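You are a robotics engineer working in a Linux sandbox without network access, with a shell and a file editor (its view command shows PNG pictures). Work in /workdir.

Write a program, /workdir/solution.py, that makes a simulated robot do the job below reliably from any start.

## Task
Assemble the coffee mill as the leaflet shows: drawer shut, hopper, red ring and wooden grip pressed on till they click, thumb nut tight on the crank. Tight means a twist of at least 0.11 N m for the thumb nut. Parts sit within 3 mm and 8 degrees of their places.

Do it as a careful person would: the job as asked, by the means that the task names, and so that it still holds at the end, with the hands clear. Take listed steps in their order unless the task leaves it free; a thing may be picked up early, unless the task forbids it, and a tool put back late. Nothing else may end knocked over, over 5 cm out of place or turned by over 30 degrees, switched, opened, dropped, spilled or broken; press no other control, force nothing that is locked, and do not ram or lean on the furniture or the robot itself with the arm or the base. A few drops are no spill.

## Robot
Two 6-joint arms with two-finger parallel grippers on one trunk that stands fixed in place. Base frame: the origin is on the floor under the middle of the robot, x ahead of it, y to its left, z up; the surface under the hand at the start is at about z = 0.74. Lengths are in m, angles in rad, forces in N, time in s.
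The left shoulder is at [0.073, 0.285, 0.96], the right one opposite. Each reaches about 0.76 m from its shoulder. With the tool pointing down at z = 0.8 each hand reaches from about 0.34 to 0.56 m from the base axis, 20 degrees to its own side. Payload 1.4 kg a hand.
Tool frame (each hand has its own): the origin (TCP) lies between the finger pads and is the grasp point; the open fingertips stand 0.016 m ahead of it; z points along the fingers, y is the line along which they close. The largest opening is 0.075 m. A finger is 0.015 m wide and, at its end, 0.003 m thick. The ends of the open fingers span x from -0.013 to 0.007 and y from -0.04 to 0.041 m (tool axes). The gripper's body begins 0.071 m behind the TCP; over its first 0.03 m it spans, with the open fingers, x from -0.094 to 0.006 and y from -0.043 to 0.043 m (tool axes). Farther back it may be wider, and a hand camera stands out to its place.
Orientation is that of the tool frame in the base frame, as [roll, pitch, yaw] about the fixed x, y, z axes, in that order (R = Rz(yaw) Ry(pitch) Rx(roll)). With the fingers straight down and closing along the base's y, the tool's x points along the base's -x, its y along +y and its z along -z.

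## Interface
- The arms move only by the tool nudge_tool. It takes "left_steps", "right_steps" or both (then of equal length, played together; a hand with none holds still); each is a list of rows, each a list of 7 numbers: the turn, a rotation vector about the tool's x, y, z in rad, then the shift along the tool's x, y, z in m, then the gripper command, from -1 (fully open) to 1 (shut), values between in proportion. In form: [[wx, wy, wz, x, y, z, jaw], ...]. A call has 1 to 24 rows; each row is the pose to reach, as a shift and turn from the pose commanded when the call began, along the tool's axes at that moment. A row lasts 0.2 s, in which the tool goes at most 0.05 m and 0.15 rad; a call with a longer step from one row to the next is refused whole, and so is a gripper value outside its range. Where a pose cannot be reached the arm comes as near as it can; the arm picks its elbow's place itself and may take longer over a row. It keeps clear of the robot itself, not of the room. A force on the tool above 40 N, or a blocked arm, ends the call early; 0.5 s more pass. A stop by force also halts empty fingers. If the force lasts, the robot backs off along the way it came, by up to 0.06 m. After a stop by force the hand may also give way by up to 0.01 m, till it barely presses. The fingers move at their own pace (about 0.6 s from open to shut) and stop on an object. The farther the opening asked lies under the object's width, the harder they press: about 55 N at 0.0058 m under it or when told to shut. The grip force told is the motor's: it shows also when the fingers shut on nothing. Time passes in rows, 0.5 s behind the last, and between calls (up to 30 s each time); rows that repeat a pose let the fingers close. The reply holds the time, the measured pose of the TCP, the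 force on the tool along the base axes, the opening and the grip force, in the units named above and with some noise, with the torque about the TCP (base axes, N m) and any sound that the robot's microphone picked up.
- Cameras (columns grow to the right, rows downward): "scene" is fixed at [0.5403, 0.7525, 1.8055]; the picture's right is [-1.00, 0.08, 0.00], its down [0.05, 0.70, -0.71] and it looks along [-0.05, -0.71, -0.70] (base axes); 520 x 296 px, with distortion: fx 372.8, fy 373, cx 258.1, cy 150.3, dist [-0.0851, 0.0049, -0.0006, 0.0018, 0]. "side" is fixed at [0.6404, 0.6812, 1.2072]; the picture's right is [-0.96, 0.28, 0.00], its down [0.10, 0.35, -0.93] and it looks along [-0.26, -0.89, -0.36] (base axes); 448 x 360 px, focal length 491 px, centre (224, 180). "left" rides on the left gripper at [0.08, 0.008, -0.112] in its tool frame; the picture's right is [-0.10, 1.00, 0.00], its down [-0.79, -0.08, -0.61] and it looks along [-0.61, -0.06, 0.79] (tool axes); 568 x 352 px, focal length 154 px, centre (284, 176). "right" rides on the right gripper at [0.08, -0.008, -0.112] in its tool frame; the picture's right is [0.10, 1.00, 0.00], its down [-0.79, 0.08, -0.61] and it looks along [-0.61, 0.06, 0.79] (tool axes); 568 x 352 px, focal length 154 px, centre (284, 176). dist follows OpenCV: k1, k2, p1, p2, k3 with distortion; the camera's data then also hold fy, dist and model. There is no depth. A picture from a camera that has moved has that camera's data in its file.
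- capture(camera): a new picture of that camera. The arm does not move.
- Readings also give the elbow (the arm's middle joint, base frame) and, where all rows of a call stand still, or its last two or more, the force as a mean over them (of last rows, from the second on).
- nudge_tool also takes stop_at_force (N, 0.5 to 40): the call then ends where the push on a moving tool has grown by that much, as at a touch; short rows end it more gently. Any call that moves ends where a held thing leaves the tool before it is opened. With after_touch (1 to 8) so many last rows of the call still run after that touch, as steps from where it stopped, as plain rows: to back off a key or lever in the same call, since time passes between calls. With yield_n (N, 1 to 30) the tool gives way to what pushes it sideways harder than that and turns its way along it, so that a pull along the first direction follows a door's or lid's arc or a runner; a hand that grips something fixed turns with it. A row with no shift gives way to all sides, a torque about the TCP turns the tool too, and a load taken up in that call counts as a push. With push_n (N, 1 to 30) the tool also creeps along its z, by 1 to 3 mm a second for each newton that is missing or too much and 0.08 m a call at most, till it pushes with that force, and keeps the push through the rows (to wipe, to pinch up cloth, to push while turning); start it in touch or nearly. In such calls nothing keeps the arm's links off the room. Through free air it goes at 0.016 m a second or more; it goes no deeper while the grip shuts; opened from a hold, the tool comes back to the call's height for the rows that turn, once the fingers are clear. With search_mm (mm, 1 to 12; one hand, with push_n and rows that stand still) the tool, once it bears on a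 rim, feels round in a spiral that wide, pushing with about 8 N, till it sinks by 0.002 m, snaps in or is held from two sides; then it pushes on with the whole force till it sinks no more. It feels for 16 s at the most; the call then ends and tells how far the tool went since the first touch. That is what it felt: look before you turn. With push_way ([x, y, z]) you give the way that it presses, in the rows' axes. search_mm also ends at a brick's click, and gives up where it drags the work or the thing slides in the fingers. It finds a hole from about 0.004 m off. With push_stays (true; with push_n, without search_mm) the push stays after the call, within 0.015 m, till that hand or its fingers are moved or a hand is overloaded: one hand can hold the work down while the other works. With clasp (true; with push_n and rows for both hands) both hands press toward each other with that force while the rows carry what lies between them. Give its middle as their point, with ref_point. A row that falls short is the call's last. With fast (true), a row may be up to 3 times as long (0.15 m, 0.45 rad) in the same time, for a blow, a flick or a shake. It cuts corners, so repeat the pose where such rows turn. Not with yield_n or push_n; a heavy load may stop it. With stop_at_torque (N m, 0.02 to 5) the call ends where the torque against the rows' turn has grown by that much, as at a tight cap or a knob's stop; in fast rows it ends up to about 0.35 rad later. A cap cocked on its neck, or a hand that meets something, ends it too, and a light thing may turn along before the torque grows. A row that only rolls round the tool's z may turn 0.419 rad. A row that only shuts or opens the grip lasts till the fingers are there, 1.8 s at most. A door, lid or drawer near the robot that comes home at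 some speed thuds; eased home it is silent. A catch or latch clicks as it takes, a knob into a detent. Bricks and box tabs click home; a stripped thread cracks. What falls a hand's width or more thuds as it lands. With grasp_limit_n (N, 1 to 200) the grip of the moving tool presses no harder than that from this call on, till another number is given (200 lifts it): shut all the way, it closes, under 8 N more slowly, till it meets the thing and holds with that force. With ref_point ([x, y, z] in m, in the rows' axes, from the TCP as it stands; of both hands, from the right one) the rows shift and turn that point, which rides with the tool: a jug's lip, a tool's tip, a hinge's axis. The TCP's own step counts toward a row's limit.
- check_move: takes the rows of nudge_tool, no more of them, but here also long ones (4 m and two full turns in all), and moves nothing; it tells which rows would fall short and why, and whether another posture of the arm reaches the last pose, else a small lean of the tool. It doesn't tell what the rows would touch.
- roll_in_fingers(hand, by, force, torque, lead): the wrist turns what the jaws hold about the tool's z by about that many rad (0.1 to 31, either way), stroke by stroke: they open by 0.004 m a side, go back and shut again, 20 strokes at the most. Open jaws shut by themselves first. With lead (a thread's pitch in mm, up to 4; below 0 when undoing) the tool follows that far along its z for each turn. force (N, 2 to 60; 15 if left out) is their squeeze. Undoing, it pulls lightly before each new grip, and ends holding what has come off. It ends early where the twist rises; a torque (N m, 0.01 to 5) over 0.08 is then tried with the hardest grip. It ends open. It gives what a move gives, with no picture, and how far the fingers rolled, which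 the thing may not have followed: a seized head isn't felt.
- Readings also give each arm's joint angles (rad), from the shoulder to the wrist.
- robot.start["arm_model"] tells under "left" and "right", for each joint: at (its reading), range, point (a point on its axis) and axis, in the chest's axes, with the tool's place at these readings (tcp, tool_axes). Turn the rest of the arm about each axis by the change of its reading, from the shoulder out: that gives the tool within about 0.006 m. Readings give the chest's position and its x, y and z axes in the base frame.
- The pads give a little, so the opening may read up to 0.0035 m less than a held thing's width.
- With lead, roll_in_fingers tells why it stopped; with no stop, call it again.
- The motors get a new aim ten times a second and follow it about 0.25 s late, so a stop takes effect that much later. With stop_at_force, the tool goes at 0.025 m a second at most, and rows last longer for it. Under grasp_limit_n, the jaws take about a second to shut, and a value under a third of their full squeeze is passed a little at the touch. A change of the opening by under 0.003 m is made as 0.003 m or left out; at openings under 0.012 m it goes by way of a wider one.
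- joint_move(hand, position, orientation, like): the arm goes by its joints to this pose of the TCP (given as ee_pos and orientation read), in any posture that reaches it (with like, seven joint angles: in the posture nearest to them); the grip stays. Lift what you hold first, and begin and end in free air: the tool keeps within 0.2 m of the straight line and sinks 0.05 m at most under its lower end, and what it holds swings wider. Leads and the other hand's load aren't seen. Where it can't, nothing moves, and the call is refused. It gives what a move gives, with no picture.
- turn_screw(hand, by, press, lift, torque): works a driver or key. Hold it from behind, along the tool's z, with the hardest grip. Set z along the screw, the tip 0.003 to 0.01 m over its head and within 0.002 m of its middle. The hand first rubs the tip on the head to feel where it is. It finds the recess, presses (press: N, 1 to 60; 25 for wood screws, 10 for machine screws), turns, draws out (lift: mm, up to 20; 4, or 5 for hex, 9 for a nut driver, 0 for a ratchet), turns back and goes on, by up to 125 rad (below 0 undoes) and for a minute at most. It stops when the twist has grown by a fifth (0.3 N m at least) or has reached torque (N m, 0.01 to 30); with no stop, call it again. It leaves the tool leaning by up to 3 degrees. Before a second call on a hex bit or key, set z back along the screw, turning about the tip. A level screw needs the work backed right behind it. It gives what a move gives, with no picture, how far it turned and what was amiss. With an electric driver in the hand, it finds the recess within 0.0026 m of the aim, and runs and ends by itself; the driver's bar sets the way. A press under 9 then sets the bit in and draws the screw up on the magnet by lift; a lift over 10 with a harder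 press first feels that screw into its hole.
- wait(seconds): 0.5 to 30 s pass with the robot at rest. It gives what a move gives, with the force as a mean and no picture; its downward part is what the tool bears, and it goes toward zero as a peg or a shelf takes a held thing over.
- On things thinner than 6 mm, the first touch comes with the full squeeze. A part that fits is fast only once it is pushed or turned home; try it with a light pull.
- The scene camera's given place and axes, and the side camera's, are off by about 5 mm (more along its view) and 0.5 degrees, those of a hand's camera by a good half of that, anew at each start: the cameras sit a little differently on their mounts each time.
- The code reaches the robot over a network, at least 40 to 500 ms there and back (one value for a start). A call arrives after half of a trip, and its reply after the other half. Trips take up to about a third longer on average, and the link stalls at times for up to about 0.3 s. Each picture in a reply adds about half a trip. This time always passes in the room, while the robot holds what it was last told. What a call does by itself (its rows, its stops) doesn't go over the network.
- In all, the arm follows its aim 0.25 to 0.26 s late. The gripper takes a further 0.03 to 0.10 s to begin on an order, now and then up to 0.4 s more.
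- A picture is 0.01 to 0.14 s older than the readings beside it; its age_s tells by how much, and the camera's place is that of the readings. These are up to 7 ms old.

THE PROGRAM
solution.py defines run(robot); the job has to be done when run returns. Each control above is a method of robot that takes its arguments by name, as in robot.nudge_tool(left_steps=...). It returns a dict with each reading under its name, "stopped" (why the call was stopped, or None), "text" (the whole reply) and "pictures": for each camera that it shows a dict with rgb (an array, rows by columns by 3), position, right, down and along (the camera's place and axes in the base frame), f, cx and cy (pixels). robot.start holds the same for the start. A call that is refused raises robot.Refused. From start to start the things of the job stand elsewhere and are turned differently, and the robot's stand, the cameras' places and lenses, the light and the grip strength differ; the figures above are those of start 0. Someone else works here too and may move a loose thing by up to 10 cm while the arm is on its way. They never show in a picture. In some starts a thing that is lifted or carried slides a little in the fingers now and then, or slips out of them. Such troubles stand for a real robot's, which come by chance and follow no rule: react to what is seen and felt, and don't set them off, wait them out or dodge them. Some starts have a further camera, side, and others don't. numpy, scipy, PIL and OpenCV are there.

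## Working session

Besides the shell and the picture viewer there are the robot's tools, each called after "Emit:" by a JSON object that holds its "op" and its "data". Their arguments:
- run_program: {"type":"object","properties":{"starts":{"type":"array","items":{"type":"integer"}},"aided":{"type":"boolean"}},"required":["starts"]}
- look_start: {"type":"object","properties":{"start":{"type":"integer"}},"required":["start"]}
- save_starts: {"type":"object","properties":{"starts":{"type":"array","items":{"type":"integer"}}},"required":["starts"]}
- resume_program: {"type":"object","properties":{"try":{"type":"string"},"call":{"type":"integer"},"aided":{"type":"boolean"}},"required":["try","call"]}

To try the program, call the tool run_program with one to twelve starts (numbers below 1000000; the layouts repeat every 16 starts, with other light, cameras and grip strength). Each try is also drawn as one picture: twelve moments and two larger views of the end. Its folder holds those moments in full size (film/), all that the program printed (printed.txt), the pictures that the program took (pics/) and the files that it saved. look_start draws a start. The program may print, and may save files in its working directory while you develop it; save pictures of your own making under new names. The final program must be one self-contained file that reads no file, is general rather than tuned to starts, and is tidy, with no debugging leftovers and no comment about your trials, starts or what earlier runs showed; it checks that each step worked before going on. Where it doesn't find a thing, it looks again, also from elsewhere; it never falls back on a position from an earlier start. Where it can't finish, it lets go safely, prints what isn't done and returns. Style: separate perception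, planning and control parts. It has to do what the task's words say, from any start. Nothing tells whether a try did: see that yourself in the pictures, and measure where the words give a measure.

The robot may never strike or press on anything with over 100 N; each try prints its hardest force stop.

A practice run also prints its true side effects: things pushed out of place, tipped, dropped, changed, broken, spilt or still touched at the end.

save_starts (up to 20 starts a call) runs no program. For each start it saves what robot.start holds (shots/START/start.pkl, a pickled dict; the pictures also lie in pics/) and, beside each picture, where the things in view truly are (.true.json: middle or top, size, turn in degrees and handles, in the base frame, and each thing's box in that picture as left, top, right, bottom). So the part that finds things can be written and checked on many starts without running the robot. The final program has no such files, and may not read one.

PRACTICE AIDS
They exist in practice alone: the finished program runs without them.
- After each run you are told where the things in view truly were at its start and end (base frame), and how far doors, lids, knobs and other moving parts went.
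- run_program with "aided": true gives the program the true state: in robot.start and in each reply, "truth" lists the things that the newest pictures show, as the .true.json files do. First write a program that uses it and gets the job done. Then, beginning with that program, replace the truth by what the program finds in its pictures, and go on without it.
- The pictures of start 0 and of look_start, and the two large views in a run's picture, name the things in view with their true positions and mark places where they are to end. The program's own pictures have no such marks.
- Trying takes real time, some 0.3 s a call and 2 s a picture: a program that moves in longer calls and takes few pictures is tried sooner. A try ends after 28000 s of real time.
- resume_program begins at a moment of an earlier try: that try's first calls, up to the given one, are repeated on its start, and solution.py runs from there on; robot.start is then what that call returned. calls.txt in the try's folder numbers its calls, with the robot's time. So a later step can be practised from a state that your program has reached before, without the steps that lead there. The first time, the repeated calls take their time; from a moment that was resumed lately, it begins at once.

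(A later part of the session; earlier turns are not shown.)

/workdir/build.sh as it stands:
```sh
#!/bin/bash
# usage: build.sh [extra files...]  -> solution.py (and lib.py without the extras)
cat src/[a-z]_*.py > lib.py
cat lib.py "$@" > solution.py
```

```bash
cd /workdir && cat src/h_assembly.py | sed -n 1,520p
```

```text
# ======================================================================================
# Assembly
# ======================================================================================

# Where a part ends on its base (mm), the turns (degrees) in which it fits, the heights above
# its seat (mm) at which it is brought into line, and whether it is pressed on till it clicks.
Seat = namedtuple("Seat", "base point turns stops clicks")
SEATS = {
    "burr": Seat("box", (0, 0, 84.4), ALONG_X, (17,), False),
    "shaft": Seat("box", (0, 0, 58), ALL_ROUND[::2], (54, 32), False),
    "hopper": Seat("box", (0, 0, 84.4), ALONG_X, (108, 60), True),
    "ring": Seat("shaft", (0, 0, 88), ALL_ROUND, (42,), True),
    "crank": Seat("shaft", (0, 0, 101.5), ALONG_X + ALONG_Y, (27,), False),
    "nut": Seat("shaft", (0, 0, 111.5), ALL_ROUND, (16.5,), False),
    "grip": Seat("crank", (CRANK_LENGTH, 0, 10.1), ALL_ROUND, (19,), True),
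}
DRAWER_HOME, DRAWER_KNOB = np.array([0, -20.5, 9.8]) * MM, np.array([0, -65, 30]) * MM
THREAD_START, THREAD_PITCH, STROKE = 5.5 * MM, 0.8 * MM, 210 * DEG
TIGHT, FREE_RUNNING = 0.11, 0.21
CRANK_AND_PIN, CRANK_AND_GRIP = 23.5 * MM, 46.5 * MM
DROOPS = np.array([0, 5, 10]) * DEG


class Wrench:
    """Work on the shaft: one hand turns it by the nut from above, the other lies flat and holds the crank."""

    def __init__(self, handler):
        self.handler, self.world, self.planner = handler, handler.world, handler.planner
        if "nut" in self.world.group("box"):
            self.find_crank(DROOPS)
        hub = self.hub()
        pin_height = np.clip((self.crank_end(18 * MM) - hub)[2], 6 * MM, 12 * MM)
        for hand in HANDS[::-1]:
            self.backstop = self.planner.backstop(OTHER[hand], hub + pin_height * UP)
            if self.backstop is not None and self.planner.reaches_over(hand, hub + 55 * MM * UP):
                break
        else:
            raise NoWay("the nut's place is out of reach")
        self.arm, self.other = handler.arms[hand], handler.arms[OTHER[hand]]
        self.first = bearing(hand, hub) + STROKE / 2
        self.heading, self.height = self.first, 0.0

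    def hub(self):
        return apply(self.world.pose("shaft"), np.array(SEATS["crank"].point) * MM)

    def axis(self, height):
        """The point of the shaft's axis that far above the nut's seat."""
        return apply(self.world.pose("shaft"), np.array(SEATS["nut"].point) * MM) + height * UP

    def crank_end(self, height):
        return apply(self.world.pose("crank"), [CRANK_LENGTH * MM, 0, height])

    def crank_is_at_hand(self):
        return norm((self.crank_end(0) - self.backstop[:3, 3])[:2]) < 45 * MM

    def tools(self, headings):
        return pose(tool_axes(headings, 0.0), self.axis(self.height + 19 * MM))

    def come_to(self, arm, opening, target, before, name="box"):
        """Brings a hand to a pose at a part of the mill, with a look from the pose before it."""
        self.handler.travel(arm, arm.joints_for(before), opening)
        arm.settle(before, 2 * MM, 1)
        on_part = inv(self.world.pose(name)) @ target
        self.handler.look(*HANDS)
        target = self.world.pose(name) @ on_part
        arm.slide(target, 5 * MM)
        if arm.settle(target, MM, 1) > 6 * MM:
            raise Setback("something is in the %s hand's way" % arm.hand)
        arm.settle(target, MM, 3)

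    def block(self):
        self.come_to(self.other, NEARLY_SHUT, self.backstop, raised(self.backstop, LIFT))

    def come_to_nut(self):
        self.heading = self.first
        self.come_to(self.arm, 44 * MM, self.tools(self.first), raised(self.tools(self.first), LIFT))

    def twist(self):
        """The clockwise twist (N m) that the turning wrist reads, with its own friction."""
        return self.world.readings[self.arm.hand + "_wrist_torque"][2]

    def turn_to(self, heading, force=0 * UP):
        arm, fast = self.arm, abs(heading - self.heading) > 3
        headings = np.linspace(self.heading, heading, int(abs(heading - self.heading) / (0.31 if fast else 0.1)) + 3)
        self.heading = heading
        arm.play([arm.aim, *arm.leading_aims(self.tools(headings[1:]), force)], fast)

    def regrip(self, tolerance=1.2 * MM):
        self.arm.set_jaw(36 * MM)
        self.turn_to(self.first)
        self.arm.settle(self.tools(self.first), tolerance, 2)

    def stroke(self, squeeze, force=0 * UP):
        """A long turn with fingers that slip if the nut sticks; tells the twist at its end."""
        self.arm.set_jaw(0, squeeze)
        self.turn_to(self.first - STROKE, force)
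        twist = self.twist()
        self.height = max(self.height - THREAD_PITCH * STROKE / (2 * np.pi), 0)
        self.regrip(2.5 * MM)
        return twist

    def pinch(self, thickness, squeeze, keep_clear=()):
        """Takes the crank's end between the flat fingers."""
        opening = min(thickness + 28 * MM, FULL_OPENING)
        target = self.planner.pinch(self.other.hand, self.crank_end(thickness / 2), opening, keep_clear)
        self.world.loosen("crank", spread(0, 0, 0, 2))
        self.come_to(self.other, opening, target, target @ BACK_OFF, "crank")
        self.other.set_jaw(0, squeeze)
        self.other.play([self.other.aim] * 8)
        if abs(self.other.opening - thickness) > 6 * MM:
            raise Setback("the fingers didn't get the crank's end")

    def catch_crank(self):
        """The turning nut drags the crank round to the flat hand, which then takes hold of it."""
        for count in range(7):
            if count:
                self.stroke(8)
            self.find_crank(DROOPS)
            if self.crank_is_at_hand():
                break
        else:
            raise Setback("the crank doesn't come round to the hand")
        if self.other.miss(self.backstop) < 20 * MM:
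            self.other.slide(self.other.tool @ BACK_OFF)
        turning = raised(self.tools(self.first - np.linspace(0, STROKE, 10)), (self.crank_end(0) - self.hub())[2])
        sweep = [piece for q in self.arm.joints_for(turning) for piece in self.world.arm_shapes(self.arm.hand, q, 36 * MM)]
        self.pinch(CRANK_AND_PIN, 20, sweep)

    def run_down(self):
        """Screws the nut down till it has lifted the drooping crank nearly level."""
        self.other.push(self.other.q, -UP)
        for _ in range(12):
            nearly_level = self.other.tool[2, 3] > self.hub()[2] + CRANK_AND_PIN / 2 - 6.3 * MM
            if nearly_level or self.stroke(20) > FREE_RUNNING:
                return

    def tighten(self):
        """Short turns with the full grip, till the twist is well over what is asked.

        The square has play in the crank. A push on the crank's end binds it there, so that it stays straight,
        and the turning hand pushes the other way, so that the shaft doesn't prise the hopper off.
        """
        out = unit((self.other.tool[:3, 3] - self.hub()) * [1, 1, 0])
        counterforce = -5 * out + 2 * np.cross(out, UP) - 4 * UP
        for _ in range(6):
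            self.arm.open_to(0)
            self.other.push(self.other.q, -7.5 * UP)
            twists = [0, 0]
            while self.heading > self.first - STROKE + (5 if twists[-1] > FREE_RUNNING else 15) * DEG:
                self.turn_to(self.heading - (3 if twists[-1] > FREE_RUNNING else 5) * DEG, counterforce)
                twists.append(self.twist())
                if self.other.opening < CRANK_AND_PIN / 3:
                    raise Setback("the crank has left the hand")
                if min(twists[-4:]) > FREE_RUNNING or np.mean(twists[-2:]) > FREE_RUNNING + TIGHT:
                    return self.relax()
            self.relax()
            self.regrip()
        raise Setback("the nut doesn't get tight")

    def relax(self):
        self.arm.bear(0)
        self.other.push(self.other.q, -4 * UP)
        self.arm.open_to(44 * MM)

    def let_go_of_crank(self):
        self.other.bear(0)
        self.other.open_to(self.other.opening + 26 * MM)
        self.other.slide(self.other.tool @ BACK_OFF)

    def find_crank(self, droops=(0,)):
        """The crank's direction, wherever it has been turned to."""
        world, finder = self.world, self.handler.lookout.finder
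        world.forget("crank")
        world.loosen("box", spread(3, 0, 0, 2))
        try:
            views = self.handler.look(*HANDS)
        finally:
            world.put("crank", shift(self.hub()), np.ones(6), world.things["box"])
        places = [finder.best_turn("crank", views, np.arange(0, 360, 5) * DEG, droop=droop) for droop in droops]
        place = places[finder.outline_scores("crank", views, places).argmax()]
        world.put("crank", place, spread(0.5, 0.5, len(droops), 4), world.things["box"])
        if world.follow(views).get("crank", 0) < WELL_SEEN:
            raise Setback("the crank can't be made out")
        return yaw_of(world.pose("crank"))

    def point_crank(self):
        """Turns shaft and crank clockwise by the nut, till the crank points as in the leaflet."""
        self.handler.park(self.other)
        self.come_to_nut()
        for _ in range(7):
            turn = (self.find_crank() - yaw_of(self.world.pose("box")) + 2.5 * DEG) % (2 * np.pi) - 2.5 * DEG
            if turn < 2.5 * DEG:
                return self.arm.slide(raised(self.arm.tool, LIFT))
            self.regrip()
            self.arm.set_jaw(0, 16)
            self.turn_to(self.first - min(turn if turn < 20 * DEG else turn - 6 * DEG, 170 * DEG))
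            self.arm.open_to(44 * MM)
        raise Setback("the crank doesn't point the right way")


class Assembly:
    """The steps of the leaflet. Each checks its result, and can be begun again after a setback."""

    def __init__(self, handler):
        self.handler, self.world, self.planner = handler, handler.world, handler.planner
        self.site = self.wrench = None
        self.grip_clicked = False

    def steps(self):
        """What is to be done, the part that it needs, and how."""
        fits = [("fit the " + name, name, functools.partial(self.fit, name)) for name in ("burr", "shaft", "hopper", "ring", "crank")]
        return [("stand the box ready", "box", self.stand_box), ("shut the drawer", "drawer", self.fit_drawer), *fits,
                ("tighten the nut", "nut", self.fit_nut), ("put the grip on", "grip", self.fit_grip),
                ("press the grip home", "box", self.press_grip), ("point the crank", "box", lambda: self.wrench.point_crank())]

    def stand_box(self):
        """Stands the box where both hands reach over it."""
        for _ in range(8):
            if self.site is not None and norm(difference(self.world.pose("box"), self.site) * [1, 1, 1, 0, 0, 0.1]) < 0.025:
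                return
            plan, in_way = self.planner.site()
            if in_way and not self.world.holder("box"):
                name = self.handler.held.name if self.handler.held else in_way[0]
                self.handler.move(name, self.planner.stopover(name, None, [(room, plan.goal) for room in rooms_against(name)]))
            else:
                if self.handler.held and not self.world.holder("box"):
                    self.handler.put_away()
                self.handler.move("box", plan)
                self.site = plan.goal
        raise Setback("no room for the box")

    def offset(self, name, base, point):
        """Where a part is from a point of its base, along the base's axes."""
        return (inv(self.world.pose(base)) @ self.world.pose(name))[:3, 3] - point

    def fit_drawer(self):
        if "drawer" not in self.world.group("box"):
            self.stand_box()
            self.start_drawer()
        self.shut_drawer()

    def start_drawer(self):
        handler, world = self.handler, self.world

        def place(out, above=0.0):
            nose_down = rot_x(-0.015 if out > 85 * MM else 0)
            return world.pose("box") @ pose(nose_down, DRAWER_HOME + [0, -out, above])

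        handler.fetch("drawer", (world.pose("box") @ DRAWER_MOUTH)[None], LIFT)
        arm = handler.held.arm
        handler.carry(place(114 * MM, 15 * MM))
        handler.align(lambda: place(109 * MM, 6 * MM), 3 * MM)
        handler.align(lambda: place(98.5 * MM, 5 * MM), MM)
        arm.slide(handler.tool_for(place(95.5 * MM, -MM)), 2 * MM)
        force, swing = world.pose("box")[:3, 1] - UP, np.array([2 * MM, 0, 0, 0, 0.03, 0.01])
        if handler.insert(place, 46 * MM, force, swing, (0, 59 * MM, 0)) > 55 * MM:
            arm.slide(handler.tool_for(place(112 * MM, 2 * MM)), 3 * MM)
            raise Setback("the drawer sticks")
        arm.bear(0)
        handler.release(world.pose("drawer"), spread(1.5, 3, 3, 2), "box")

    def shut_drawer(self):
        handler, world = self.handler, self.world
        hand, R = self.planner.poke(world.pose("box"), apply(world.pose("box"), DRAWER_HOME + DRAWER_KNOB))
        arm = handler.arms[hand]

        def at_knob(out, above=0.0):
            return pose(R, apply(world.pose("box"), DRAWER_HOME + DRAWER_KNOB + [0, -out, above]))

        handler.park(handler.arms[OTHER[hand]])
        arm.open_to(0)
        for force in (4, 7, 10):
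            before = 14 * MM - self.offset("drawer", "box", DRAWER_HOME)[1]
            handler.travel(arm, arm.joints_for(at_knob(before, 45 * MM)))
            arm.slide(at_knob(before))
            arm.settle(at_knob(before), 1.5 * MM)
            arm.slide(at_knob(8 * MM), 4 * MM)
            arm.slide(at_knob(0), MM)
            arm.push(arm.joints_for(at_knob(0)), force * world.pose("box")[:3, 1])
            pushed = world.pose("box") @ shift((inv(world.pose("box")) @ arm.tool)[1, 3] * np.eye(3)[1])
            arm.slide(at_knob(25 * MM, 5 * MM))
            arm.slide(at_knob(25 * MM, 50 * MM))
            world.loosen("box", spread(1.5, 0, 0, 1))
            world.put("drawer", pushed @ shift([0, -DRAWER_KNOB[1], DRAWER_HOME[2]]), spread(1.5, 0.5, 0.5, 0.5),
                      world.things["box"])
            handler.look(*HANDS)
            if self.offset("drawer", "box", DRAWER_HOME)[1] > -1.5 * MM:
                return
        raise Setback("the drawer isn't shut")

    def seat_poses(self, name):
        seat = SEATS[name]
        return pose(rot_z(np.array(seat.turns) * DEG), np.array(seat.point) * MM)

    def fit(self, name):
        if name not in self.world.group("box"):
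            self.put_on(name)
        self.check_seated(name)

    def put_on(self, name):
        handler, world, seat = self.handler, self.world, SEATS[name]
        mill, stops = world.group("box"), np.array(seat.stops) * MM
        if name == "burr":
            self.stand_box()
        choices = self.seat_poses(name)
        home = choices[handler.fetch(name, world.pose(seat.base) @ choices, stops[0] + 14 * MM, mill)]
        arm = handler.held.arm

        def place(height):
            T = world.pose(seat.base) @ raised(home, height)
            if name == "hopper" and height > 20 * MM:
                T[:2, 3] = apply(world.pose("shaft"), [0, 0, 0.12])[:2]
            return T

        handler.carry(place(stops[0] + 14 * MM))
        meeting = apply(place(stops[-1]), [0, 0, 30 * MM if name in ("hopper", "shaft") else 0])
        handler.watch(meeting, [name, *mill], [place(height) for height in (0, 0.05, 0.1)])
        if name in TWO_ENDED and handler.lookout.mend_spin(name, handler.check_hold(OTHER[arm.hand]), 2):
            raise Setback("the %s is turned in the fingers" % name)
        for height in stops[:-1]:
            handler.align(functools.partial(place, height), 2 * MM, OTHER[arm.hand])
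            arm.slide(handler.tool_for(place(stops[-1] + 2 * MM)), 5 * MM)
        handler.align(functools.partial(place, stops[-1]), 0.6 * MM, OTHER[arm.hand])
        if name == "grip" and handler.lookout.matches.get("crank", 0) < WELL_SEEN:
            raise Setback("the crank has turned away")
        arm.heard = ""
        swing = np.array([2.5 * MM, 2.5 * MM, 0, 0, 0, 0.18 if name == "crank" else 0.025])
        left = handler.insert(place, (1.5 if seat.clicks else 0.5) * MM, -1.5 * UP, swing)
        if left > (5 if seat.clicks else 2.5) * MM or seat.clicks and name != "grip" and not arm.press_home():
            arm.slide(handler.tool_for(place(stops[0])), 4 * MM)
            raise Setback("the %s doesn't go home" % name)
        arm.bear(0)
        self.grip_clicked = name == "grip" and "snap" in arm.heard
        turned = difference(world.pose(name), place(0)) * [0, 0, 0, 0, 0, 1]
        sigma = spread(0.5, 0.7, 5 if name == "crank" else 0.7, 2)
        handler.release(twisted(place(0), turned), sigma, "crank" if name == "grip" else "box", 50 * MM)

    def check_seated(self, name):
        self.world.loosen("box", spread(0.5, 0, 0, 0.3))
        self.handler.look(*HANDS)
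        if self.handler.lookout.matches.get(name, 1) < 0.3:
            self.handler.write_off(name)
            raise Setback("the %s isn't on its seat" % name)

    def fit_nut(self):
        handler, world = self.handler, self.world
        self.wrench = wrench = Wrench(handler)
        if "nut" in world.group("box"):
            handler.park(wrench.arm)
            if not wrench.crank_is_at_hand():
                wrench.block()
            wrench.height = np.clip((world.pose("nut")[:3, 3] - wrench.axis(0))[2], 0, THREAD_START)
            wrench.come_to_nut()
        else:
            self.start_nut()
        wrench.catch_crank()
        wrench.run_down()
        wrench.tighten()
        wrench.let_go_of_crank()
        world.put("nut", shift(wrench.axis(0)), spread(0.4, 1.5, 0.5, 1), world.things["box"])
        wrench.find_crank()
        if self.offset("nut", "shaft", np.array(SEATS["nut"].point) * MM)[2] > 2.5 * MM:
            raise Setback("the nut isn't down")
        for arm in (wrench.arm, wrench.other):
            arm.slide(raised(arm.tool, LIFT))

    def start_nut(self):
        handler, world, wrench = self.handler, self.world, self.wrench
        handler.fetch("nut", world.pose("shaft") @ self.seat_poses("nut"), 28 * MM, world.group("box"), [wrench.arm.hand])

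        def place(height):
            T = shift(wrench.axis(height))
            return T @ pose(rot_z(wrench.first + np.pi - yaw_of(handler.tool_for(T))))

        handler.park(wrench.arm)
        wrench.block()
        handler.carry(place(28 * MM))
        handler.align(functools.partial(place, SEATS["nut"].stops[0] * MM), 0.6 * MM, wrench.other.hand)
        swing = np.array([1.5 * MM, 1.5 * MM, 0, 0, 0, 0])
        if handler.insert(place, THREAD_START + 0.5 * MM, -UP, swing) > THREAD_START + 2.5 * MM:
            raise Setback("the nut doesn't go over the shaft's end")
        world.put("nut", world.pose("nut"), spread(0.3, 3, 0.3, 1), world.things["box"])
        handler.held, wrench.arm.load, wrench.height = None, 0.0, THREAD_START
        wrench.stroke(8, -1.5 * UP)
        wrench.stroke(8)

    def fit_grip(self):
        if self.handler.lookout.matches.get("crank", 1) < WELL_SEEN:
            self.wrench.find_crank()
        if "grip" not in self.world.group("box"):
            self.world.loosen("crank", spread(0, 0, 0, 5))
            self.put_on("grip")
        self.world.loosen("crank", spread(0, 0, 0, 3))
        self.check_seated("grip")

    def press_grip(self):
        """Squeezes the wooden grip and the crank's end together, so that nothing levers on the shaft."""
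        wrench = self.wrench
        self.handler.park(wrench.arm)
        wrench.other.heard = ""
        try:
            wrench.pinch(CRANK_AND_GRIP, 40)
        finally:
            self.grip_clicked |= "snap" in wrench.other.heard
        if not self.grip_clicked:
            raise Setback("the grip hasn't clicked")
        wrench.let_go_of_crank()


ATTEMPTS = 8


def attempt(handler, task, part, step, troubles):
    """Tries one step till it has worked; tells whether it has."""
    for count in range(ATTEMPTS):
        try:
            if count:
                handler.recover()
            handler.find_missing()
            if not handler.world.known >= {part, "box"}:
                raise Setback("not found: " + ", ".join(handler.world.missing()))
            step()
            return True
        except troubles as trouble:
            print("Setback in trying to %s: %s" % (task, trouble))
    return False


def let_go(handler, troubles):
    """Sets down what is held and takes the hands away."""
    for count in range(3):
        with contextlib.suppress(*troubles):
            if count or handler.held:
                handler.recover()
            if handler.held:
                handler.put_away()
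            for arm in handler.arms.values():
                handler.park(arm)
            return


def run(robot):
    troubles = (Setback, robot.Refused)
    handler = Handler(robot)
    to_do = Assembly(handler).steps()
    handler.take_stock()
    while to_do and attempt(handler, *to_do[0], troubles):
        del to_do[0]
    let_go(handler, troubles)
    print("Not done: " + ", ".join(task for task, _, _ in to_do) if to_do else "The mill is assembled.")
```

```bash
cd /workdir && cat src/f_control.py src/g_handling.py
```

```text
# ======================================================================================
# Control
# ======================================================================================

STIFFNESS = np.array([80.0, 80, 80, 10, 10, 10])
FRICTION_LAG = np.array([0.005, 0.015, 0.008, 0.009, 0.007, 0.006])
SHAKE = FRICTION_LAG * [1, 1, -1, -1, -1, 1]
ROW_SHIFT, ROW_TURN, ROWS_PER_CALL = 0.048, 0.145, 24
GENTLE_SQUEEZE, FULL_SQUEEZE = 15, 200


class Arm:
    """Drives one arm by joint vectors. The joints are springs with dry friction."""

    def __init__(self, robot, world, hand, arms):
        self.robot, self.world, self.hand, self.arms = robot, world, hand, arms
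        self.aim = self.q
        self.droop = np.zeros(6)
        self.jaw, self.squeeze, self.load = -1.0, FULL_SQUEEZE, 0.0
        self.heard = ""

    @property
    def q(self):
        return self.world.links[self.hand].q

    @property
    def tool(self):
        return self.world.tool(self.hand)

    @property
    def opening(self):
        return self.world.opening[self.hand]

    def joints_for(self, T):
        return self.world.joints_for(self.hand, T)

    def rows_between(self, start, end, pace):
        step = difference(forward(self.hand, end), forward(self.hand, start))
        if norm(step[:3]) < pace * ROW_SHIFT and norm(step[3:]) < pace * ROW_TURN:
            return [end]
        return self.rows_between(start, (start + end) / 2, pace) + self.rows_between((start + end) / 2, end, pace)

    def play(self, aims, fast=False):
        """Commands these joint vectors, one to a row."""
        aims = [self.aim, *within_limits(np.array(aims), 0.06)]
        aims = [q for pair in zip(aims, aims[1:]) for q in self.rows_between(*pair, 3 if fast else 1)]
        for batch in batches(aims, ROWS_PER_CALL):
            steps = inv(forward(self.hand, self.aim)) @ forward(self.hand, batch)
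            rows = np.c_[rot_log(steps[:, :3, :3]), steps[:, :3, 3], np.full(len(batch), self.jaw)].round(9)
            reply = self.robot.nudge_tool(**{self.hand + "_steps": rows.tolist()}, fast=fast, grasp_limit_n=self.squeeze)
            self.world.take_readings(reply)
            self.heard += reply["text"]
            self.aim = batch[-1]
            if reply["stopped"]:
                for arm in self.arms.values():
                    arm.aim = arm.q
                raise Setback(reply["stopped"])
            if "out of reach" in reply["text"]:
                self.world.take_readings(self.robot.wait(seconds=1.5))
                self.aim = self.aims_for(self.q)
                raise NoWay("the %s arm fell short" % self.hand)

    def set_jaw(self, width, squeeze=FULL_SQUEEZE):
        self.jaw, self.squeeze = 1 - 2 * min(width / FULL_OPENING, 1), squeeze

    def open_to(self, width, squeeze=FULL_SQUEEZE):
        self.set_jaw(width, squeeze)
        self.play([self.aim] * 2)

    def strain(self, q, force):
        """How far the aims have to lie beyond the joints for the tool to push with this force."""
        work = forward(self.hand, q[..., None, :] + 1e-6 * np.eye(7, 6, -1))[..., :3, 3] @ force
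        return (work[..., 1:] - work[..., :1]) * 1e6 / STIFFNESS

    def aims_for(self, q):
        return q + self.droop + self.strain(q, self.load * UP)

    def follow(self, waypoints, step):
        ends = [self.q, *waypoints]
        self.play(self.aims_for(np.vstack([joint_line(self.hand, a, b, step) for a, b in zip(ends, ends[1:])] + ends[-1:])))

    def leading_aims(self, tools, force=0 * UP):
        """Aims that take the tool through these poses: each is ahead of its joint by the lag of friction."""
        q, leads = self.joints_for(np.array(tools)), [0]
        for step in np.diff(np.vstack([self.q, q]), axis=0):
            leads.append(np.clip(leads[-1] + 2 * step, -0.8 * FRICTION_LAG, 0.8 * FRICTION_LAG))
        return self.aims_for(q) + leads[1:] + self.strain(q, force)

    def slide(self, T, step=8 * MM, force=0 * UP):
        """Moves the tool along a straight line."""
        way = difference(T, self.tool)
        parts = np.linspace(0, 1, int(max(norm(way[:3]), 0.1 * norm(way[3:])) / step) + 2)[1:]
        self.play(self.leading_aims([twisted(self.tool, part * way) for part in parts], force))

    def push(self, q, force):
        """Builds up a force on what the tool touches with the joints at q."""
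        self.play(np.linspace(self.aim, self.aims_for(q) + self.strain(q, force), 5)[1:])

    def press_home(self):
        """Presses down, harder and harder, till it clicks; tells whether it did."""
        q, height = self.q, self.tool[2, 3]
        for force in range(4, 37, 4):
            if "snap" not in self.heard and self.tool[2, 3] > height - 9 * MM:
                self.push(q, -force * UP)
        self.push(q, -2 * UP)
        return "snap" in self.heard

    def bear(self, load):
        """Takes up a weight, or gives it over, without moving."""
        self.load = load
        self.push(self.q, 0 * UP)

    def settle(self, T, tolerance, tries=4):
        """Shakes the joints out of their friction till the tool rests at T; tells how far off it is."""
        q = self.joints_for(T)
        for _ in range(tries):
            if self.miss(T) < tolerance:
                break
            fading = np.r_[np.linspace(1.6, 0.5, 14) * (-1) ** np.arange(14), 0]
            self.play(self.aims_for(q) + fading[:, None] * SHAKE)
            self.droop = np.clip(self.droop + 0.6 * (q - self.q), -0.03, 0.03)
        return self.miss(T)

    def miss(self, T):
        return norm(difference(T, self.tool) * [1, 1, 0.7, 0.05, 0.05, 0.05])

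# ======================================================================================
# Control: handling things
# ======================================================================================

Hold = namedtuple("Hold", "name arm grasp")
SURVEY = np.array([(-0.35, 0.1, 1.5, 1.0, 1.8, -0.4), (0.2, 0.25, 1.35, 0.9, 1.2, 0.5),
                   (0.6, -0.1, 1.8, 0.85, 1.57, 0), (0.85, 0.15, 1.55, 1.3, 1.57, -0.3)])
WIGGLE_PERIODS, WIGGLE_PHASES = np.array([6, 6, 5, 9, 11, 12]), np.array([np.pi / 2, 0, 0, 0, 0, 0])


def is_displaced(name, T, before):
    step = difference(T, before)
    spun = 0 if name in ROUND else norm(step[3:])
    return norm(step[:3]) > 12 * MM or max(spun, norm(T[:3, 2] - before[:3, 2])) > 15 * DEG


class Handler:
    """Finds things, picks them up, brings them into line and lets them go."""

    def __init__(self, robot):
        self.world = World(robot.start)
        self.lookout, self.planner = Lookout(robot, self.world), Planner(self.world)
        self.arms = {}
        for hand in HANDS:
            self.arms[hand] = Arm(robot, self.world, hand, self.arms)
        self.first_views = [View(name, picture, robot.start) for name, picture in robot.start["pictures"].items()]
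        self.held = None

    def look(self, *cameras):
        """Follows the things. If one seems gone, looks again with all cameras, and goes on only if it is still there."""
        world, lookout = self.world, self.lookout
        places = {name: world.pose(name) for name in world.loose() if name in world.known}
        views = lookout.look(*cameras)
        if doubted := [name for name in places if name not in world.known]:
            more = views + lookout.shoot(*(name for name in world.cameras if name not in cameras))
            lookout.review(more)
            lookout.locate(more, PLAIN)
            for name in doubted:
                if name not in world.known or is_displaced(name, world.pose(name), places[name]):
                    raise Setback("the %s isn't where it was" % name)
        return views

    def travel(self, arm, q, opening=None):
        if opening is not None and abs(arm.opening - opening) > 2 * MM:
            arm.open_to(opening)
        load = self.held.name if self.held and self.held.arm is arm else None
        arm.follow(self.planner.path(arm.hand, q, load), (22 if load else 36) * MM)

    def park(self, arm):
        if np.abs(arm.q - REST).max() > 0.1:
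            try:
                self.travel(arm, REST)
            except NoWay:
                self.travel(self.arms[OTHER[arm.hand]], REST)
                self.travel(arm, REST)

    def free_arms(self):
        return [arm for arm in self.arms.values() if not self.held or self.held.arm is not arm]

    def survey(self):
        """Pictures of the whole table from all sides."""
        lookout, views = self.lookout, []
        for arm in self.arms.values():
            self.park(arm)
        for arm in self.free_arms():
            arm.set_jaw(FULL_OPENING)
            for k in np.flatnonzero(self.planner.clearance(arm.hand, SURVEY, FULL_OPENING) >= TRAVEL_GAP):
                self.travel(arm, SURVEY[k])
                views += lookout.shoot(arm.hand, *([] if k % 3 else ["scene"]))
            self.park(arm)
        return sorted(self.glance() + views, key=lambda view: view.camera != "scene")

    def take_stock(self):
        self.lookout.take_stock(self.survey() + self.first_views)

    def find_missing(self):
        """Looks from where the hands are, then from near where the thing last was, then all over the table."""
        world, lookout, views = self.world, self.lookout, []
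        for source, least in ((self.glance, PLAIN), (self.peer, LIKELY), (self.survey, LIKELY), *[(list, POSSIBLE)] * 3):
            if lost := world.missing():
                views += source()
                lookout.review(views)
                lookout.locate(views, least)
                for name in lost:
                    if name in TOPPLED and name in world.known:
                        views += self.inspect(name)

    def glance(self):
        return self.lookout.shoot(*self.lookout.fixed_cameras, *HANDS)

    def inspect(self, name):
        """A close look from two sides, to tell whether a part is there and how it lies."""
        middle, views = apply(self.world.pose(name), SHAPES[name].middle), []
        arm = min(self.free_arms(), key=lambda arm: norm(middle - ARM_BASE[arm.hand]))
        with contextlib.suppress(NoWay):
            self.park(self.arms[OTHER[arm.hand]])
            for across in bearing(arm.hand, middle) + np.array([-45, 45]) * DEG:
                self.travel(arm, self.planner.viewpoint(arm.hand, middle, [name], 0.6, across), FULL_OPENING)
                views += self.lookout.shoot(arm.hand)
        if views:
            self.lookout.reconsider(name, views)
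        return views

    def peer(self):
        name, views = self.world.missing()[0], []
        spot = np.r_[self.world.pose(name)[:2, 3], TABLE_Z + 20 * MM]
        anywhere_near = [(Shape(drum(170, (0, 130), TABLE)), shift(spot))]
        for arm in self.free_arms():
            with contextlib.suppress(NoWay):
                self.travel(arm, self.planner.viewpoint(arm.hand, spot, [], 0.9, keep_clear=anywhere_near))
                views += self.lookout.shoot(arm.hand)
                self.park(arm)
        return views + self.lookout.shoot(*self.lookout.fixed_cameras)

    def write_off(self, name):
        """The thing is loose from now on, and has to be found anew."""
        self.world.put(name, self.world.pose(name), np.ones(6))
        self.world.forget(name)

    def recover(self):
        """After a setback: a dropped part written off, the hands up and out of touch."""
        if self.held:
            name, arm, grasp = self.held
            arm.bear(arm.load)
            if arm.opening < max(grasp.width / 4, 1.2 * MM):
                self.write_off(name)
                self.held, arm.load = None, 0.0
        for arm in sorted(self.arms.values(), key=lambda arm: -arm.tool[2, 3]):
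            if np.abs(arm.q - REST).max() > 0.1:
                if arm in self.free_arms() and arm.jaw > 0.99:
                    arm.open_to(arm.opening + 20 * MM)
                with contextlib.suppress(NoWay):
                    self.rise(arm)
        for arm in self.free_arms():
            if arm.jaw > -1:
                arm.open_to(FULL_OPENING)

    def rise(self, arm):
        if abs(arm.tool[2, 1]) > 0.85 and arm in self.free_arms():
            arm.slide(arm.tool @ BACK_OFF)
        tools = raised(arm.tool, np.arange(0, 0.111, 0.01))
        q = arm.joints_for(tools)
        gap = gaps(self.world.arm_shapes(arm.hand, q, arm.opening), self.world.arm_bodies(OTHER[arm.hand]), TRAVEL_GAP)
        usable = (joint_room(q) > LEAST_ROOM) & (tools[:, 2, 3] < TABLE_Z + 0.28) & (gap > min(gap[0] - MM, ARM_GAP))
        arm.slide(tools[np.cumprod(usable[1:]).sum()])

    def tool_for(self, T):
        """The tool pose that brings the held thing to T."""
        return T @ inv(self.world.pose(self.held.name)) @ self.held.arm.tool

    def reach_for(self, name, arm, grasp):
        """Brings the open fingers round the part, looking on the way."""
        world, place = self.world, self.world.pose(name)
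        self.travel(arm, arm.joints_for(raised(place @ grasp.approach, LIFT)), grasp.opening)
        for height, tolerance, tries in ((LIFT, 2 * MM, 1), (0, MM, 4)):
            world.loosen(name, spread(1, 0, 0, 0.5))
            views = self.look(arm.hand)
            self.lookout.mend_spin(name, views if height else [], 3.5)
            if self.lookout.matches.get(name, 1) < HARDLY_SEEN:
                self.write_off(name)
            if name not in world.known or is_displaced(name, world.pose(name), place):
                raise Setback("the %s isn't as it was" % name)
            arm.settle(raised(world.pose(name) @ grasp.approach, height), tolerance, tries)
            if height:
                arm.slide(raised(world.pose(name) @ grasp.approach, 3 * MM))

    def pick(self, name, plan):
        world, arm, grasp = self.world, self.arms[plan.hand], plan.grasp
        self.park(self.arms[OTHER[arm.hand]])
        if self.held:
            return
        try:
            self.reach_for(name, arm, grasp)
        except NoWay:
            self.planner.ways_barred[name, arm.hand] += 1 + self.planner.ways_barred[name, arm.hand]
            self.planner.discourage(name, grasp)
            raise
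        arm.open_to(0, GENTLE_SQUEEZE if name in ROUND + TWO_ENDED and grasp.width > 15 * MM else FULL_SQUEEZE)
        if not max(grasp.width - 4.5 * MM, 0.8 * MM) < arm.opening < grasp.width + 5 * MM:
            world.loosen(name, spread(4, 0, 0, 8))
            self.planner.discourage(name, grasp)
            if name in TOPPLED and name in world.loose():
                self.write_off(name)
            raise Setback("the fingers didn't get the %s" % name)
        world.put(name, world.pose(name) @ grasp.approach @ inv(grasp.tool), spread(1.3, 1, 1, 3), world.tools[arm.hand])
        self.held, top = Hold(name, arm, grasp), raised(arm.tool, LIFT)
        arm.bear(sum(WEIGHT[part] for part in world.group(name)))
        arm.slide(top)
        arm.settle(top, 3 * MM, 2)
        self.check_hold()

    def check_hold(self, *more_cameras):
        name, arm, grasp = self.held
        if arm.opening < max(grasp.width / 4, 0.8 * MM):
            raise Setback("the %s has slipped out" % name)
        self.world.loosen(name, spread(0.3, 0.3, 0.3, 0.3))
        return self.look(arm.hand, *more_cameras)

    def carry(self, T):
        self.travel(self.held.arm, self.held.arm.joints_for(self.tool_for(T)))

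    def set_down(self, goal):
        name, arm, _ = self.held
        self.carry(raised(goal, LIFT))
        self.check_hold()
        arm.settle(self.tool_for(raised(goal, LIFT)), 3 * MM, 2)
        arm.slide(self.tool_for(raised(goal, 6 * MM)))
        arm.slide(self.tool_for(raised(goal, -2 * MM)), 2 * MM)
        arm.bear(0)
        self.release(settled(name, self.world.pose(name)), spread(2 + 3 * (lean_of(goal) > 0), 0.1, 0.02, 2))
        if abs(nearest_rest(name, lean_of(goal)).lean - lean_of(goal)) > DEG:
            self.write_off(name)
        self.look(arm.hand)

    def release(self, place, sigma, on=None, rise=LIFT):
        name, arm, grasp = self.held
        self.world.put(name, place, sigma, self.world.things.get(on))
        self.held = None
        arm.open_to(grasp.opening)
        arm.slide(raised(arm.tool, rise))

    def rake(self, name):
        hand, start, end = self.planner.rake(name)
        arm, place = self.arms[hand], self.world.pose(name)
        self.park(self.arms[OTHER[hand]])
        self.travel(arm, arm.joints_for(raised(start, LIFT)), 0)
        self.look(hand)
        mended = shift((self.world.pose(name) - place)[:3, 3])
        arm.slide(mended @ start, 4 * MM)
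        arm.settle(mended @ start, 2 * MM, 2)
        self.write_off(name)
        arm.slide(mended @ end, 4 * MM, -UP)
        arm.slide(raised(end, LIFT))

    def move(self, name, plan):
        if not np.isfinite(plan.cost):
            if name in self.world.loose() and not self.held:
                self.rake(name)
            raise NoWay("no grasp for the %s where it was" % name)
        self.pick(name, plan)
        self.set_down(plan.goal)
        self.find_missing()
        if name not in self.world.known:
            raise Setback("the %s is lost" % name)

    def put_away(self):
        """Frees the hand that holds something. An upright shaft goes back into its stand."""
        name, arm, _ = self.held
        plan = self.planner.stopover(name)
        if name != "shaft" or np.isfinite(plan.cost):
            return self.move(name, plan)

        def place(height):
            return raised(self.world.pose("stand") @ SHAFT_IN_STAND, height) @ pose(rot_z(turn))

        turn = (bearing(arm.hand, self.world.pose("stand")[:3, 3]) - bearing(arm.hand, arm.tool[:3, 3])
                + yaw_of(self.world.pose(name)) - yaw_of(self.world.pose("stand")))
        self.carry(place(LIFT))
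        self.align(functools.partial(place, 25 * MM), MM)
        self.insert(place, MM, -UP, np.array([2 * MM, 2 * MM, 0, 0, 0, 0]))
        arm.bear(0)
        self.release(place(0), spread(0.5, 0.3, 0.7, 3), "stand")

    def fetch(self, name, goals, rise, touching=(), hands=HANDS):
        """Takes the part so that it can be fitted at one of the goals, by way of the table if need be; tells which."""
        world, planner = self.world, self.planner
        for _ in range(6):
            costs = planner.fitting_costs(name, goals, rise, touching, hands)
            plan = planner.transfer(name, goals, costs)
            if plan.cost > (20 if name == "shaft" else 1.5):
                detour = planner.stopover(name, costs, [(BOX_ROOM, world.pose("box"))])
                if not detour.cost + 0.5 >= plan.cost or np.isinf(plan.cost):
                    self.move(name, detour)
                    continue
            self.pick(name, plan)
            return np.abs(goals - plan.goal).sum((1, 2)).argmin()
        raise NoWay("no grasp by which the %s can be fitted" % name)

    def watch(self, point, names, places):
        """Brings the free hand's camera to see `point` from the side, clear of the held part's coming places."""
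        world, arm = self.world, self.held.arm
        other, sight = self.arms[OTHER[arm.hand]], point - world.cameras[arm.hand].pose[:3, 3]
        taken = [piece for T in places for piece in world.arm_shapes(arm.hand, arm.joints_for(self.tool_for(T)), 0.05)]
        other.set_jaw(FULL_OPENING)
        with contextlib.suppress(NoWay):
            self.travel(other, self.planner.viewpoint(other.hand, point, names, 0.3, np.arctan2(*sight[1::-1]), taken))

    def align(self, target, tolerance, *more_cameras):
        """Looks and corrects till the held part is at target()."""
        arm = self.held.arm
        if arm.squeeze < FULL_SQUEEZE:
            arm.open_to(0)
        for _ in range(4):
            views = self.check_hold(*more_cameras)
            if arm.miss(self.tool_for(target())) < 1.3 * tolerance:
                break
            arm.settle(self.tool_for(target()), tolerance, 5)
        return views

    def insert(self, place, end, force, swing, pivot=(0, 0, 0)):
        """Moves the held part along place(distance to go) as far as `end`; tells what is left to go.

        Where it sticks, it is pushed with `force` and wiggled about the pivot by growing multiples of `swing`.
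        """
        name, arm, _ = self.held
        way, pivot = unit(place(0)[:3, 3] - place(10 * MM)[:3, 3]), shift(pivot)
        rows, effort = np.arange(1, ROWS_PER_CALL + 1)[:, None], 0
        wiggle = np.sin(2 * np.pi * rows / WIGGLE_PERIODS + WIGGLE_PHASES) * np.abs(np.sin(np.pi * rows / len(rows))) ** 0.5

        def to_go():
            return (place(0)[:3, 3] - self.world.pose(name)[:3, 3]) @ way

        for _ in range(30):
            left = to_go()
            if left < end + (2 * MM if effort > 1 else 0) or effort > 4:
                break
            if effort:
                poses = [place(left) @ twisted(pivot, step) @ inv(pivot) for step in effort * wiggle * swing]
                q = arm.joints_for(self.tool_for(np.array(poses)))
                arm.play(arm.aims_for(q) + arm.strain(q, force))
            else:
                distances = np.linspace(left, max(left - 12 * MM, end - 3 * MM), 9)[1:]
                arm.play(arm.leading_aims([self.tool_for(place(distance)) for distance in distances]))
            effort = effort + 1 if left - to_go() < (2 if effort else 6) * MM else 0
        return to_go()
```

```bash
cd /workdir && cat exp/dbg.py && cat n.sh s.sh && cat t27.py && ./build.sh exp/dbg.py && (timeout 500 python dry.py 6; tail -5 v/dry6.txt)
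```

```text
# ---------------------------------------------------------------- development shim
import pickle, builtins, time, traceback, copy
np.set_printoptions(precision=1, suppress=True, linewidth=200)
NAMES={'mill box':'box','grounds drawer':'drawer','ring burr':'burr','burr shaft':'shaft','shaft block':'stand','crank':'crank','bean hopper':'hopper','grind ring':'ring','thumb nut':'nut','wooden grip':'grip','leaflet':'leaflet'}
PER={'stand':90,'hopper':180,'burr':180,'ring':1,'nut':1,'grip':1,'shaft':90}
_out=[]
def say(*a):
    if not _out: _out.append(open('out.txt','w'))
    builtins.print('%3d'%len(Spy.log),*a,file=_out[0],flush=True)
def print(*a): say('PRINT',*a)
def extra_text(r):
    return ' / '.join(l for l in r['text'].split('\n') if not l.startswith(('time','left_','right_','chest','taken','left joints allow','right joints allow')))
class Abort(BaseException): pass
class Spy:
    t0=None; limit=1300
    log=[]; truth={}; world=None; handler=None
    def __init__(s,robot):
        Spy.t0=time.time()
        try:
            import signal
            def stop(*a): raise Abort('alarm')
            signal.signal(signal.SIGALRM,stop); signal.alarm(4800)
        except Exception as e: say('no alarm',e)
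        s.robot=robot; s.start=robot.start; s.Refused=robot.Refused; s.note(robot.start)
    def note(s,r):
        for t in r.get('truth') or []: Spy.truth[NAMES.get(t['name'],t['name'])]=t
    def __getattr__(s,name):
        def call(**k):
            if len(Spy.log)>Spy.limit or time.time()-Spy.t0>4500: raise Abort('budget')
            r=getattr(s.robot,name)(**k); s.note(r)
            e={a:b for a,b in r.items() if a!='pictures'}
            e['pictures']={c:{**p,'rgb':cv2.imencode('.png',p['rgb'])[1]} for c,p in (r.get('pictures') or {}).items()}
            Spy.log.append(dict(call=name,args=k,reply=e,world=snapshot() if name=='capture' else None))
            if extra_text(r): say('   >>',extra_text(r)[:300])
            return r
        return call
    def dump(s):
        say('wall %.0f cpu %.0f'%(time.time()-Spy.t0,time.process_time()))
        w=Spy.world
        pickle.dump(dict(start=dict(s.start),log=Spy.log,table=np.packbits(w.table),fix=[b.pose for b in w.fixtures],marks=MARKS),open('log.pkl','wb'))
MARKS={}
def snapshot():
    w=Spy.world
    return None if w is None else dict(frames=[(None if f.parent is None else w.frames.index(f.parent),f.value) for f in w.frames],cov=w.cov.copy(),known=set(w.known),q={h:w.links[h].q for h in HANDS},opening=dict(w.opening))
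def versus(name):
    world=Spy.world
    if name not in Spy.truth: return name
    t=Spy.truth[name]; T=world.pose(name); c=apply(T,SHAPES[name].middle)
    return '%s e-t %s yaw %.0f tilt %.0f/%s foot %.0f'%(name,(c-t['centre'])*1e3,wrap(yaw_of(T)-t['yaw']*DEG,PER.get(name,360)*DEG)/DEG,lean_of(T)/DEG,t['tilt'],(t['foot_top_z'][0]-TABLE_Z)*1e3)
def describe(name,p):
    T=p.goal@p.grasp.tool
    return f"{name} {p.hand} cost {p.cost:.1f} tilt {np.degrees(np.arctan2(-T[2,0],-T[2,2])):.0f} width {p.grasp.width*1e3:.0f} from {Spy.world.pose(name)[:2,3]*1e3} goal {p.goal[:3,3]*1e3} yaw {np.degrees(yaw_of(p.goal)):.0f}"
def hook(cls,method,before=None,after=None):
    f=getattr(cls,method)
    def g(s,*a,**k):
        if before: before(s,*a)
        r=f(s,*a,**k)
        if after: after(s,r,*a)
        return r
    setattr(cls,method,g)
def tru():
    t=Spy.truth
    if 'nut' not in t or 'shaft' not in t: return ''
    return 'nutz %.0f c %.0f s-c %.0f n-s %.0f tilt %s box %s %s'%(t['nut']['foot_top_z'][0]*1e3-740,t['crank']['yaw'],wrap(t['shaft']['yaw']-t['crank']['yaw'],90),wrap(t['nut']['yaw']-t['shaft']['yaw'],360),t['crank']['tilt'],t['box']['centre'][:2],t['box']['yaw'])
def verdict():
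    t=Spy.truth
    if len(t)<9: return ''
    b=t['box']; R=rot_z(b['yaw']*DEG); o=[]
    for n in ('drawer','burr','shaft','hopper','ring','crank','nut','grip'):
        p=(np.array(t[n]['centre'])-b['centre'])@R*1e3
        o.append('%s %.0f,%.0f,%.0f/%.0f/%s'%(n[:2],p[0],p[1],t[n]['foot_top_z'][0]*1e3-740,wrap(t[n]['yaw']-b['yaw'],PER.get(n,360)),t[n]['tilt']))
    return ' '.join(o)
def _init(s,r,*a): Spy.world=s.world; Spy.handler=s
hook(Handler,'__init__',after=_init)
def _look(s,r,*c):
    bad=' '.join('%s %.2f'%(k,v) for k,v in s.matches.items() if v<.55)
    if bad: say('  look',*c,bad)
hook(Lookout,'look',after=_look)
hook(Lookout,'try_find',after=lambda s,r,n,v,f: say('  find','%.2f col %.2f'%(r,f.score),len(v),versus(n)) if f.score and (len(Spy.log)>45 or r<.7) else None)
_sc=[]
hook(Finder,'outline_scores',after=lambda s,r,n,v,p: len(p)==1 and _sc.append('%d:%d'%(round(lean_of(p[0])/DEG),r[0])))
hook(Lookout,'reconsider',before=lambda *a: _sc.clear(),after=lambda s,r,n,v: say('  flip [%s]'%' '.join(_sc),versus(n)))
hook(Lookout,'take_stock',after=lambda s,r,v: say('STOCK missing',s.world.missing(),len(s.world.fixtures),'box yaw',versus('box')))
hook(Handler,'pick',before=lambda s,n,p: say('PICK',describe(n,p)),after=lambda s,r,n,p: say('  lifted w %.1f'%(s.held.arm.opening*1e3),versus(n)))
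hook(Handler,'align',after=lambda s,r,target,*a: say('  aligned',difference(s.world.pose(s.held.name),target())[:3]*1e3,versus(s.held.name),versus('box')[:26]))
hook(Handler,'insert',after=lambda s,r,*a: say('  inserted left %.1f'%(r*1e3),versus(s.held.name)))
hook(Assembly,'check_seated',after=lambda s,r,n: say('SEATED',versus(n),'match %.2f'%s.handler.lookout.matches.get(n,-1),s.offset(n,'box',0)*1e3))
hook(Assembly,'shut_drawer',after=lambda s,r: say('SHUT',versus('drawer'),s.offset('drawer','box',DRAWER_HOME)*1e3))
hook(Wrench,'twist',after=lambda s,r: say('    twist %.3f Mz %.2f'%(0,r),tru(),'oz %.1f F %.0f'%((s.other.tool[2,3]-s.hub()[2])*1e3,s.world.readings[s.other.hand+'_wrist_force'][2])))
hook(Wrench,'find_crank',after=lambda s,r,*a: say('    crank %.1f'%(r/DEG),tru(),versus('crank')))
for m in ('catch_crank','run_down','tighten','let_go_of_crank','pinch','point_crank'): hook(Wrench,m,after=lambda s,r,*a,m=m: say(' ',m,s.arm.hand,'w %.1f'%(s.other.opening*1e3),tru()))
_attempt=attempt
def attempt(handler,name,*a):
    MARKS[name]=dict(snapshot(),call=len(Spy.log),arms={h:(a.aim,a.droop,a.jaw) for h,a in handler.arms.items()})
    if name==STOP_AT: raise Abort('stop at')
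    return _attempt(handler,name,*a)
STOP_AT=None
_run=run
def run(robot):
    spy=Spy(robot)
    try: _run(spy)
    except BaseException: say(traceback.format_exc())
    say('VERDICT',verdict()); spy.dump()
#!/bin/bash
# nut stage, compact
for d in runs/$1; do echo "== $d"; sed -n '/inserted.*nut/,$p' $d/out.txt | grep -v " look \|wall\|aligned\|lifted" | sed 's/twist 0.000 //; s/box \[[^]]*\] [-0-9.]*//; s/crank e-t.*yaw/yaw/; s/  */ /g' | cut -c1-${W:-100}; done
#!/bin/bash
for d in runs/$1; do echo "== $d"; grep "PRINT\|>>\|VERDICT\|run_down\|tighten [lr]\|pinch\|centre_sq\|point_crank\|wall\|Error\|DROPPED\|RAKE\|raked${2:+\\|$2}" $d/out.txt | grep -v 'heard: snap\|>> stopped' | sed 's/  */ /g; s/PRINT //; s/Setback in trying to/!!/; s/box \[.*//; s/; the commanded.*//' | uniq -f1 | cut -c1-${W:-200}; done
import sys,re,glob
from lg2 import *
def series(r):
    d=load(r); txt=open('runs/'+r+'/out.txt').read()
    m=re.findall(r'(\d+) +inserted.*nut',txt); e=re.findall(r'(\d+) +tighten \w+ w',txt)
    if not m or not e: return None
    a=int(m[-1]); h=re.findall(r'PICK nut (\w+)',txt)[-1]; rows=[]; th=0; prev=None
    for c in range(a-1,len(d['log'])):
        rep=d['log'][c]['reply']
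        if h+'_wrist_torque' not in rep: continue
        t=truth_at(d,c); ns=t['nut']['yaw']-t['shaft']['yaw']
        if prev is not None: th+=(prev-ns+40)%360-40
        prev=ns; n=t['nut']
        rows.append([c+1,th,n['foot_top_z'][0]*1e3-740,n['foot_top_z'][1]*1e3-740,n['centre'][2]*1e3-740,rep[h+'_wrist_torque'][2],wrap(t['shaft']['yaw']-t['crank']['yaw'],90),t['crank']['tilt'],ns%360,t['shaft']['foot_top_z'][0]*1e3-740,t['shaft']['foot_top_z'][1]*1e3-740,rep[h+'_grip_force']])
    return np.array(rows),int(e[-1])
if __name__=='__main__':
  for g in sys.argv[1:]:
    for f in sorted(glob.glob('runs/'+g)):
        s=series(f[5:])
        if s is None: continue
        R,e=s; i=np.flatnonzero(R[:,0]<=e)[-1]; use=R[1:i+1]; use=use[use[:,1]>100]
        z=use[:,2:5]+use[:,1:2]*.8/360; lo=z.max(0)-.5; hi=z.min(0)+.5
        print('%-12s ns0 %3d stop th %4d ns %3d (%2d) end th %4d s-c %3d/%3d z0'%(f[5:],R[0,8],R[i,1],R[i,8],R[i,8]%90,R[-1,1],R[i,6],R[-1,6]),' '.join('%.2f-%.2f'%p for p in zip(lo,hi)),'zstop %.2f'%(((lo+hi)/2-[0,19,9.5]).mean()-R[i,1]*.8/360))
239   let_go_of_crank left w 72.5 
244   point_crank left w 72.5 
245 PRINT The mill is assembled.
245 VERDICT 
245 cpu 43.101545955
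```

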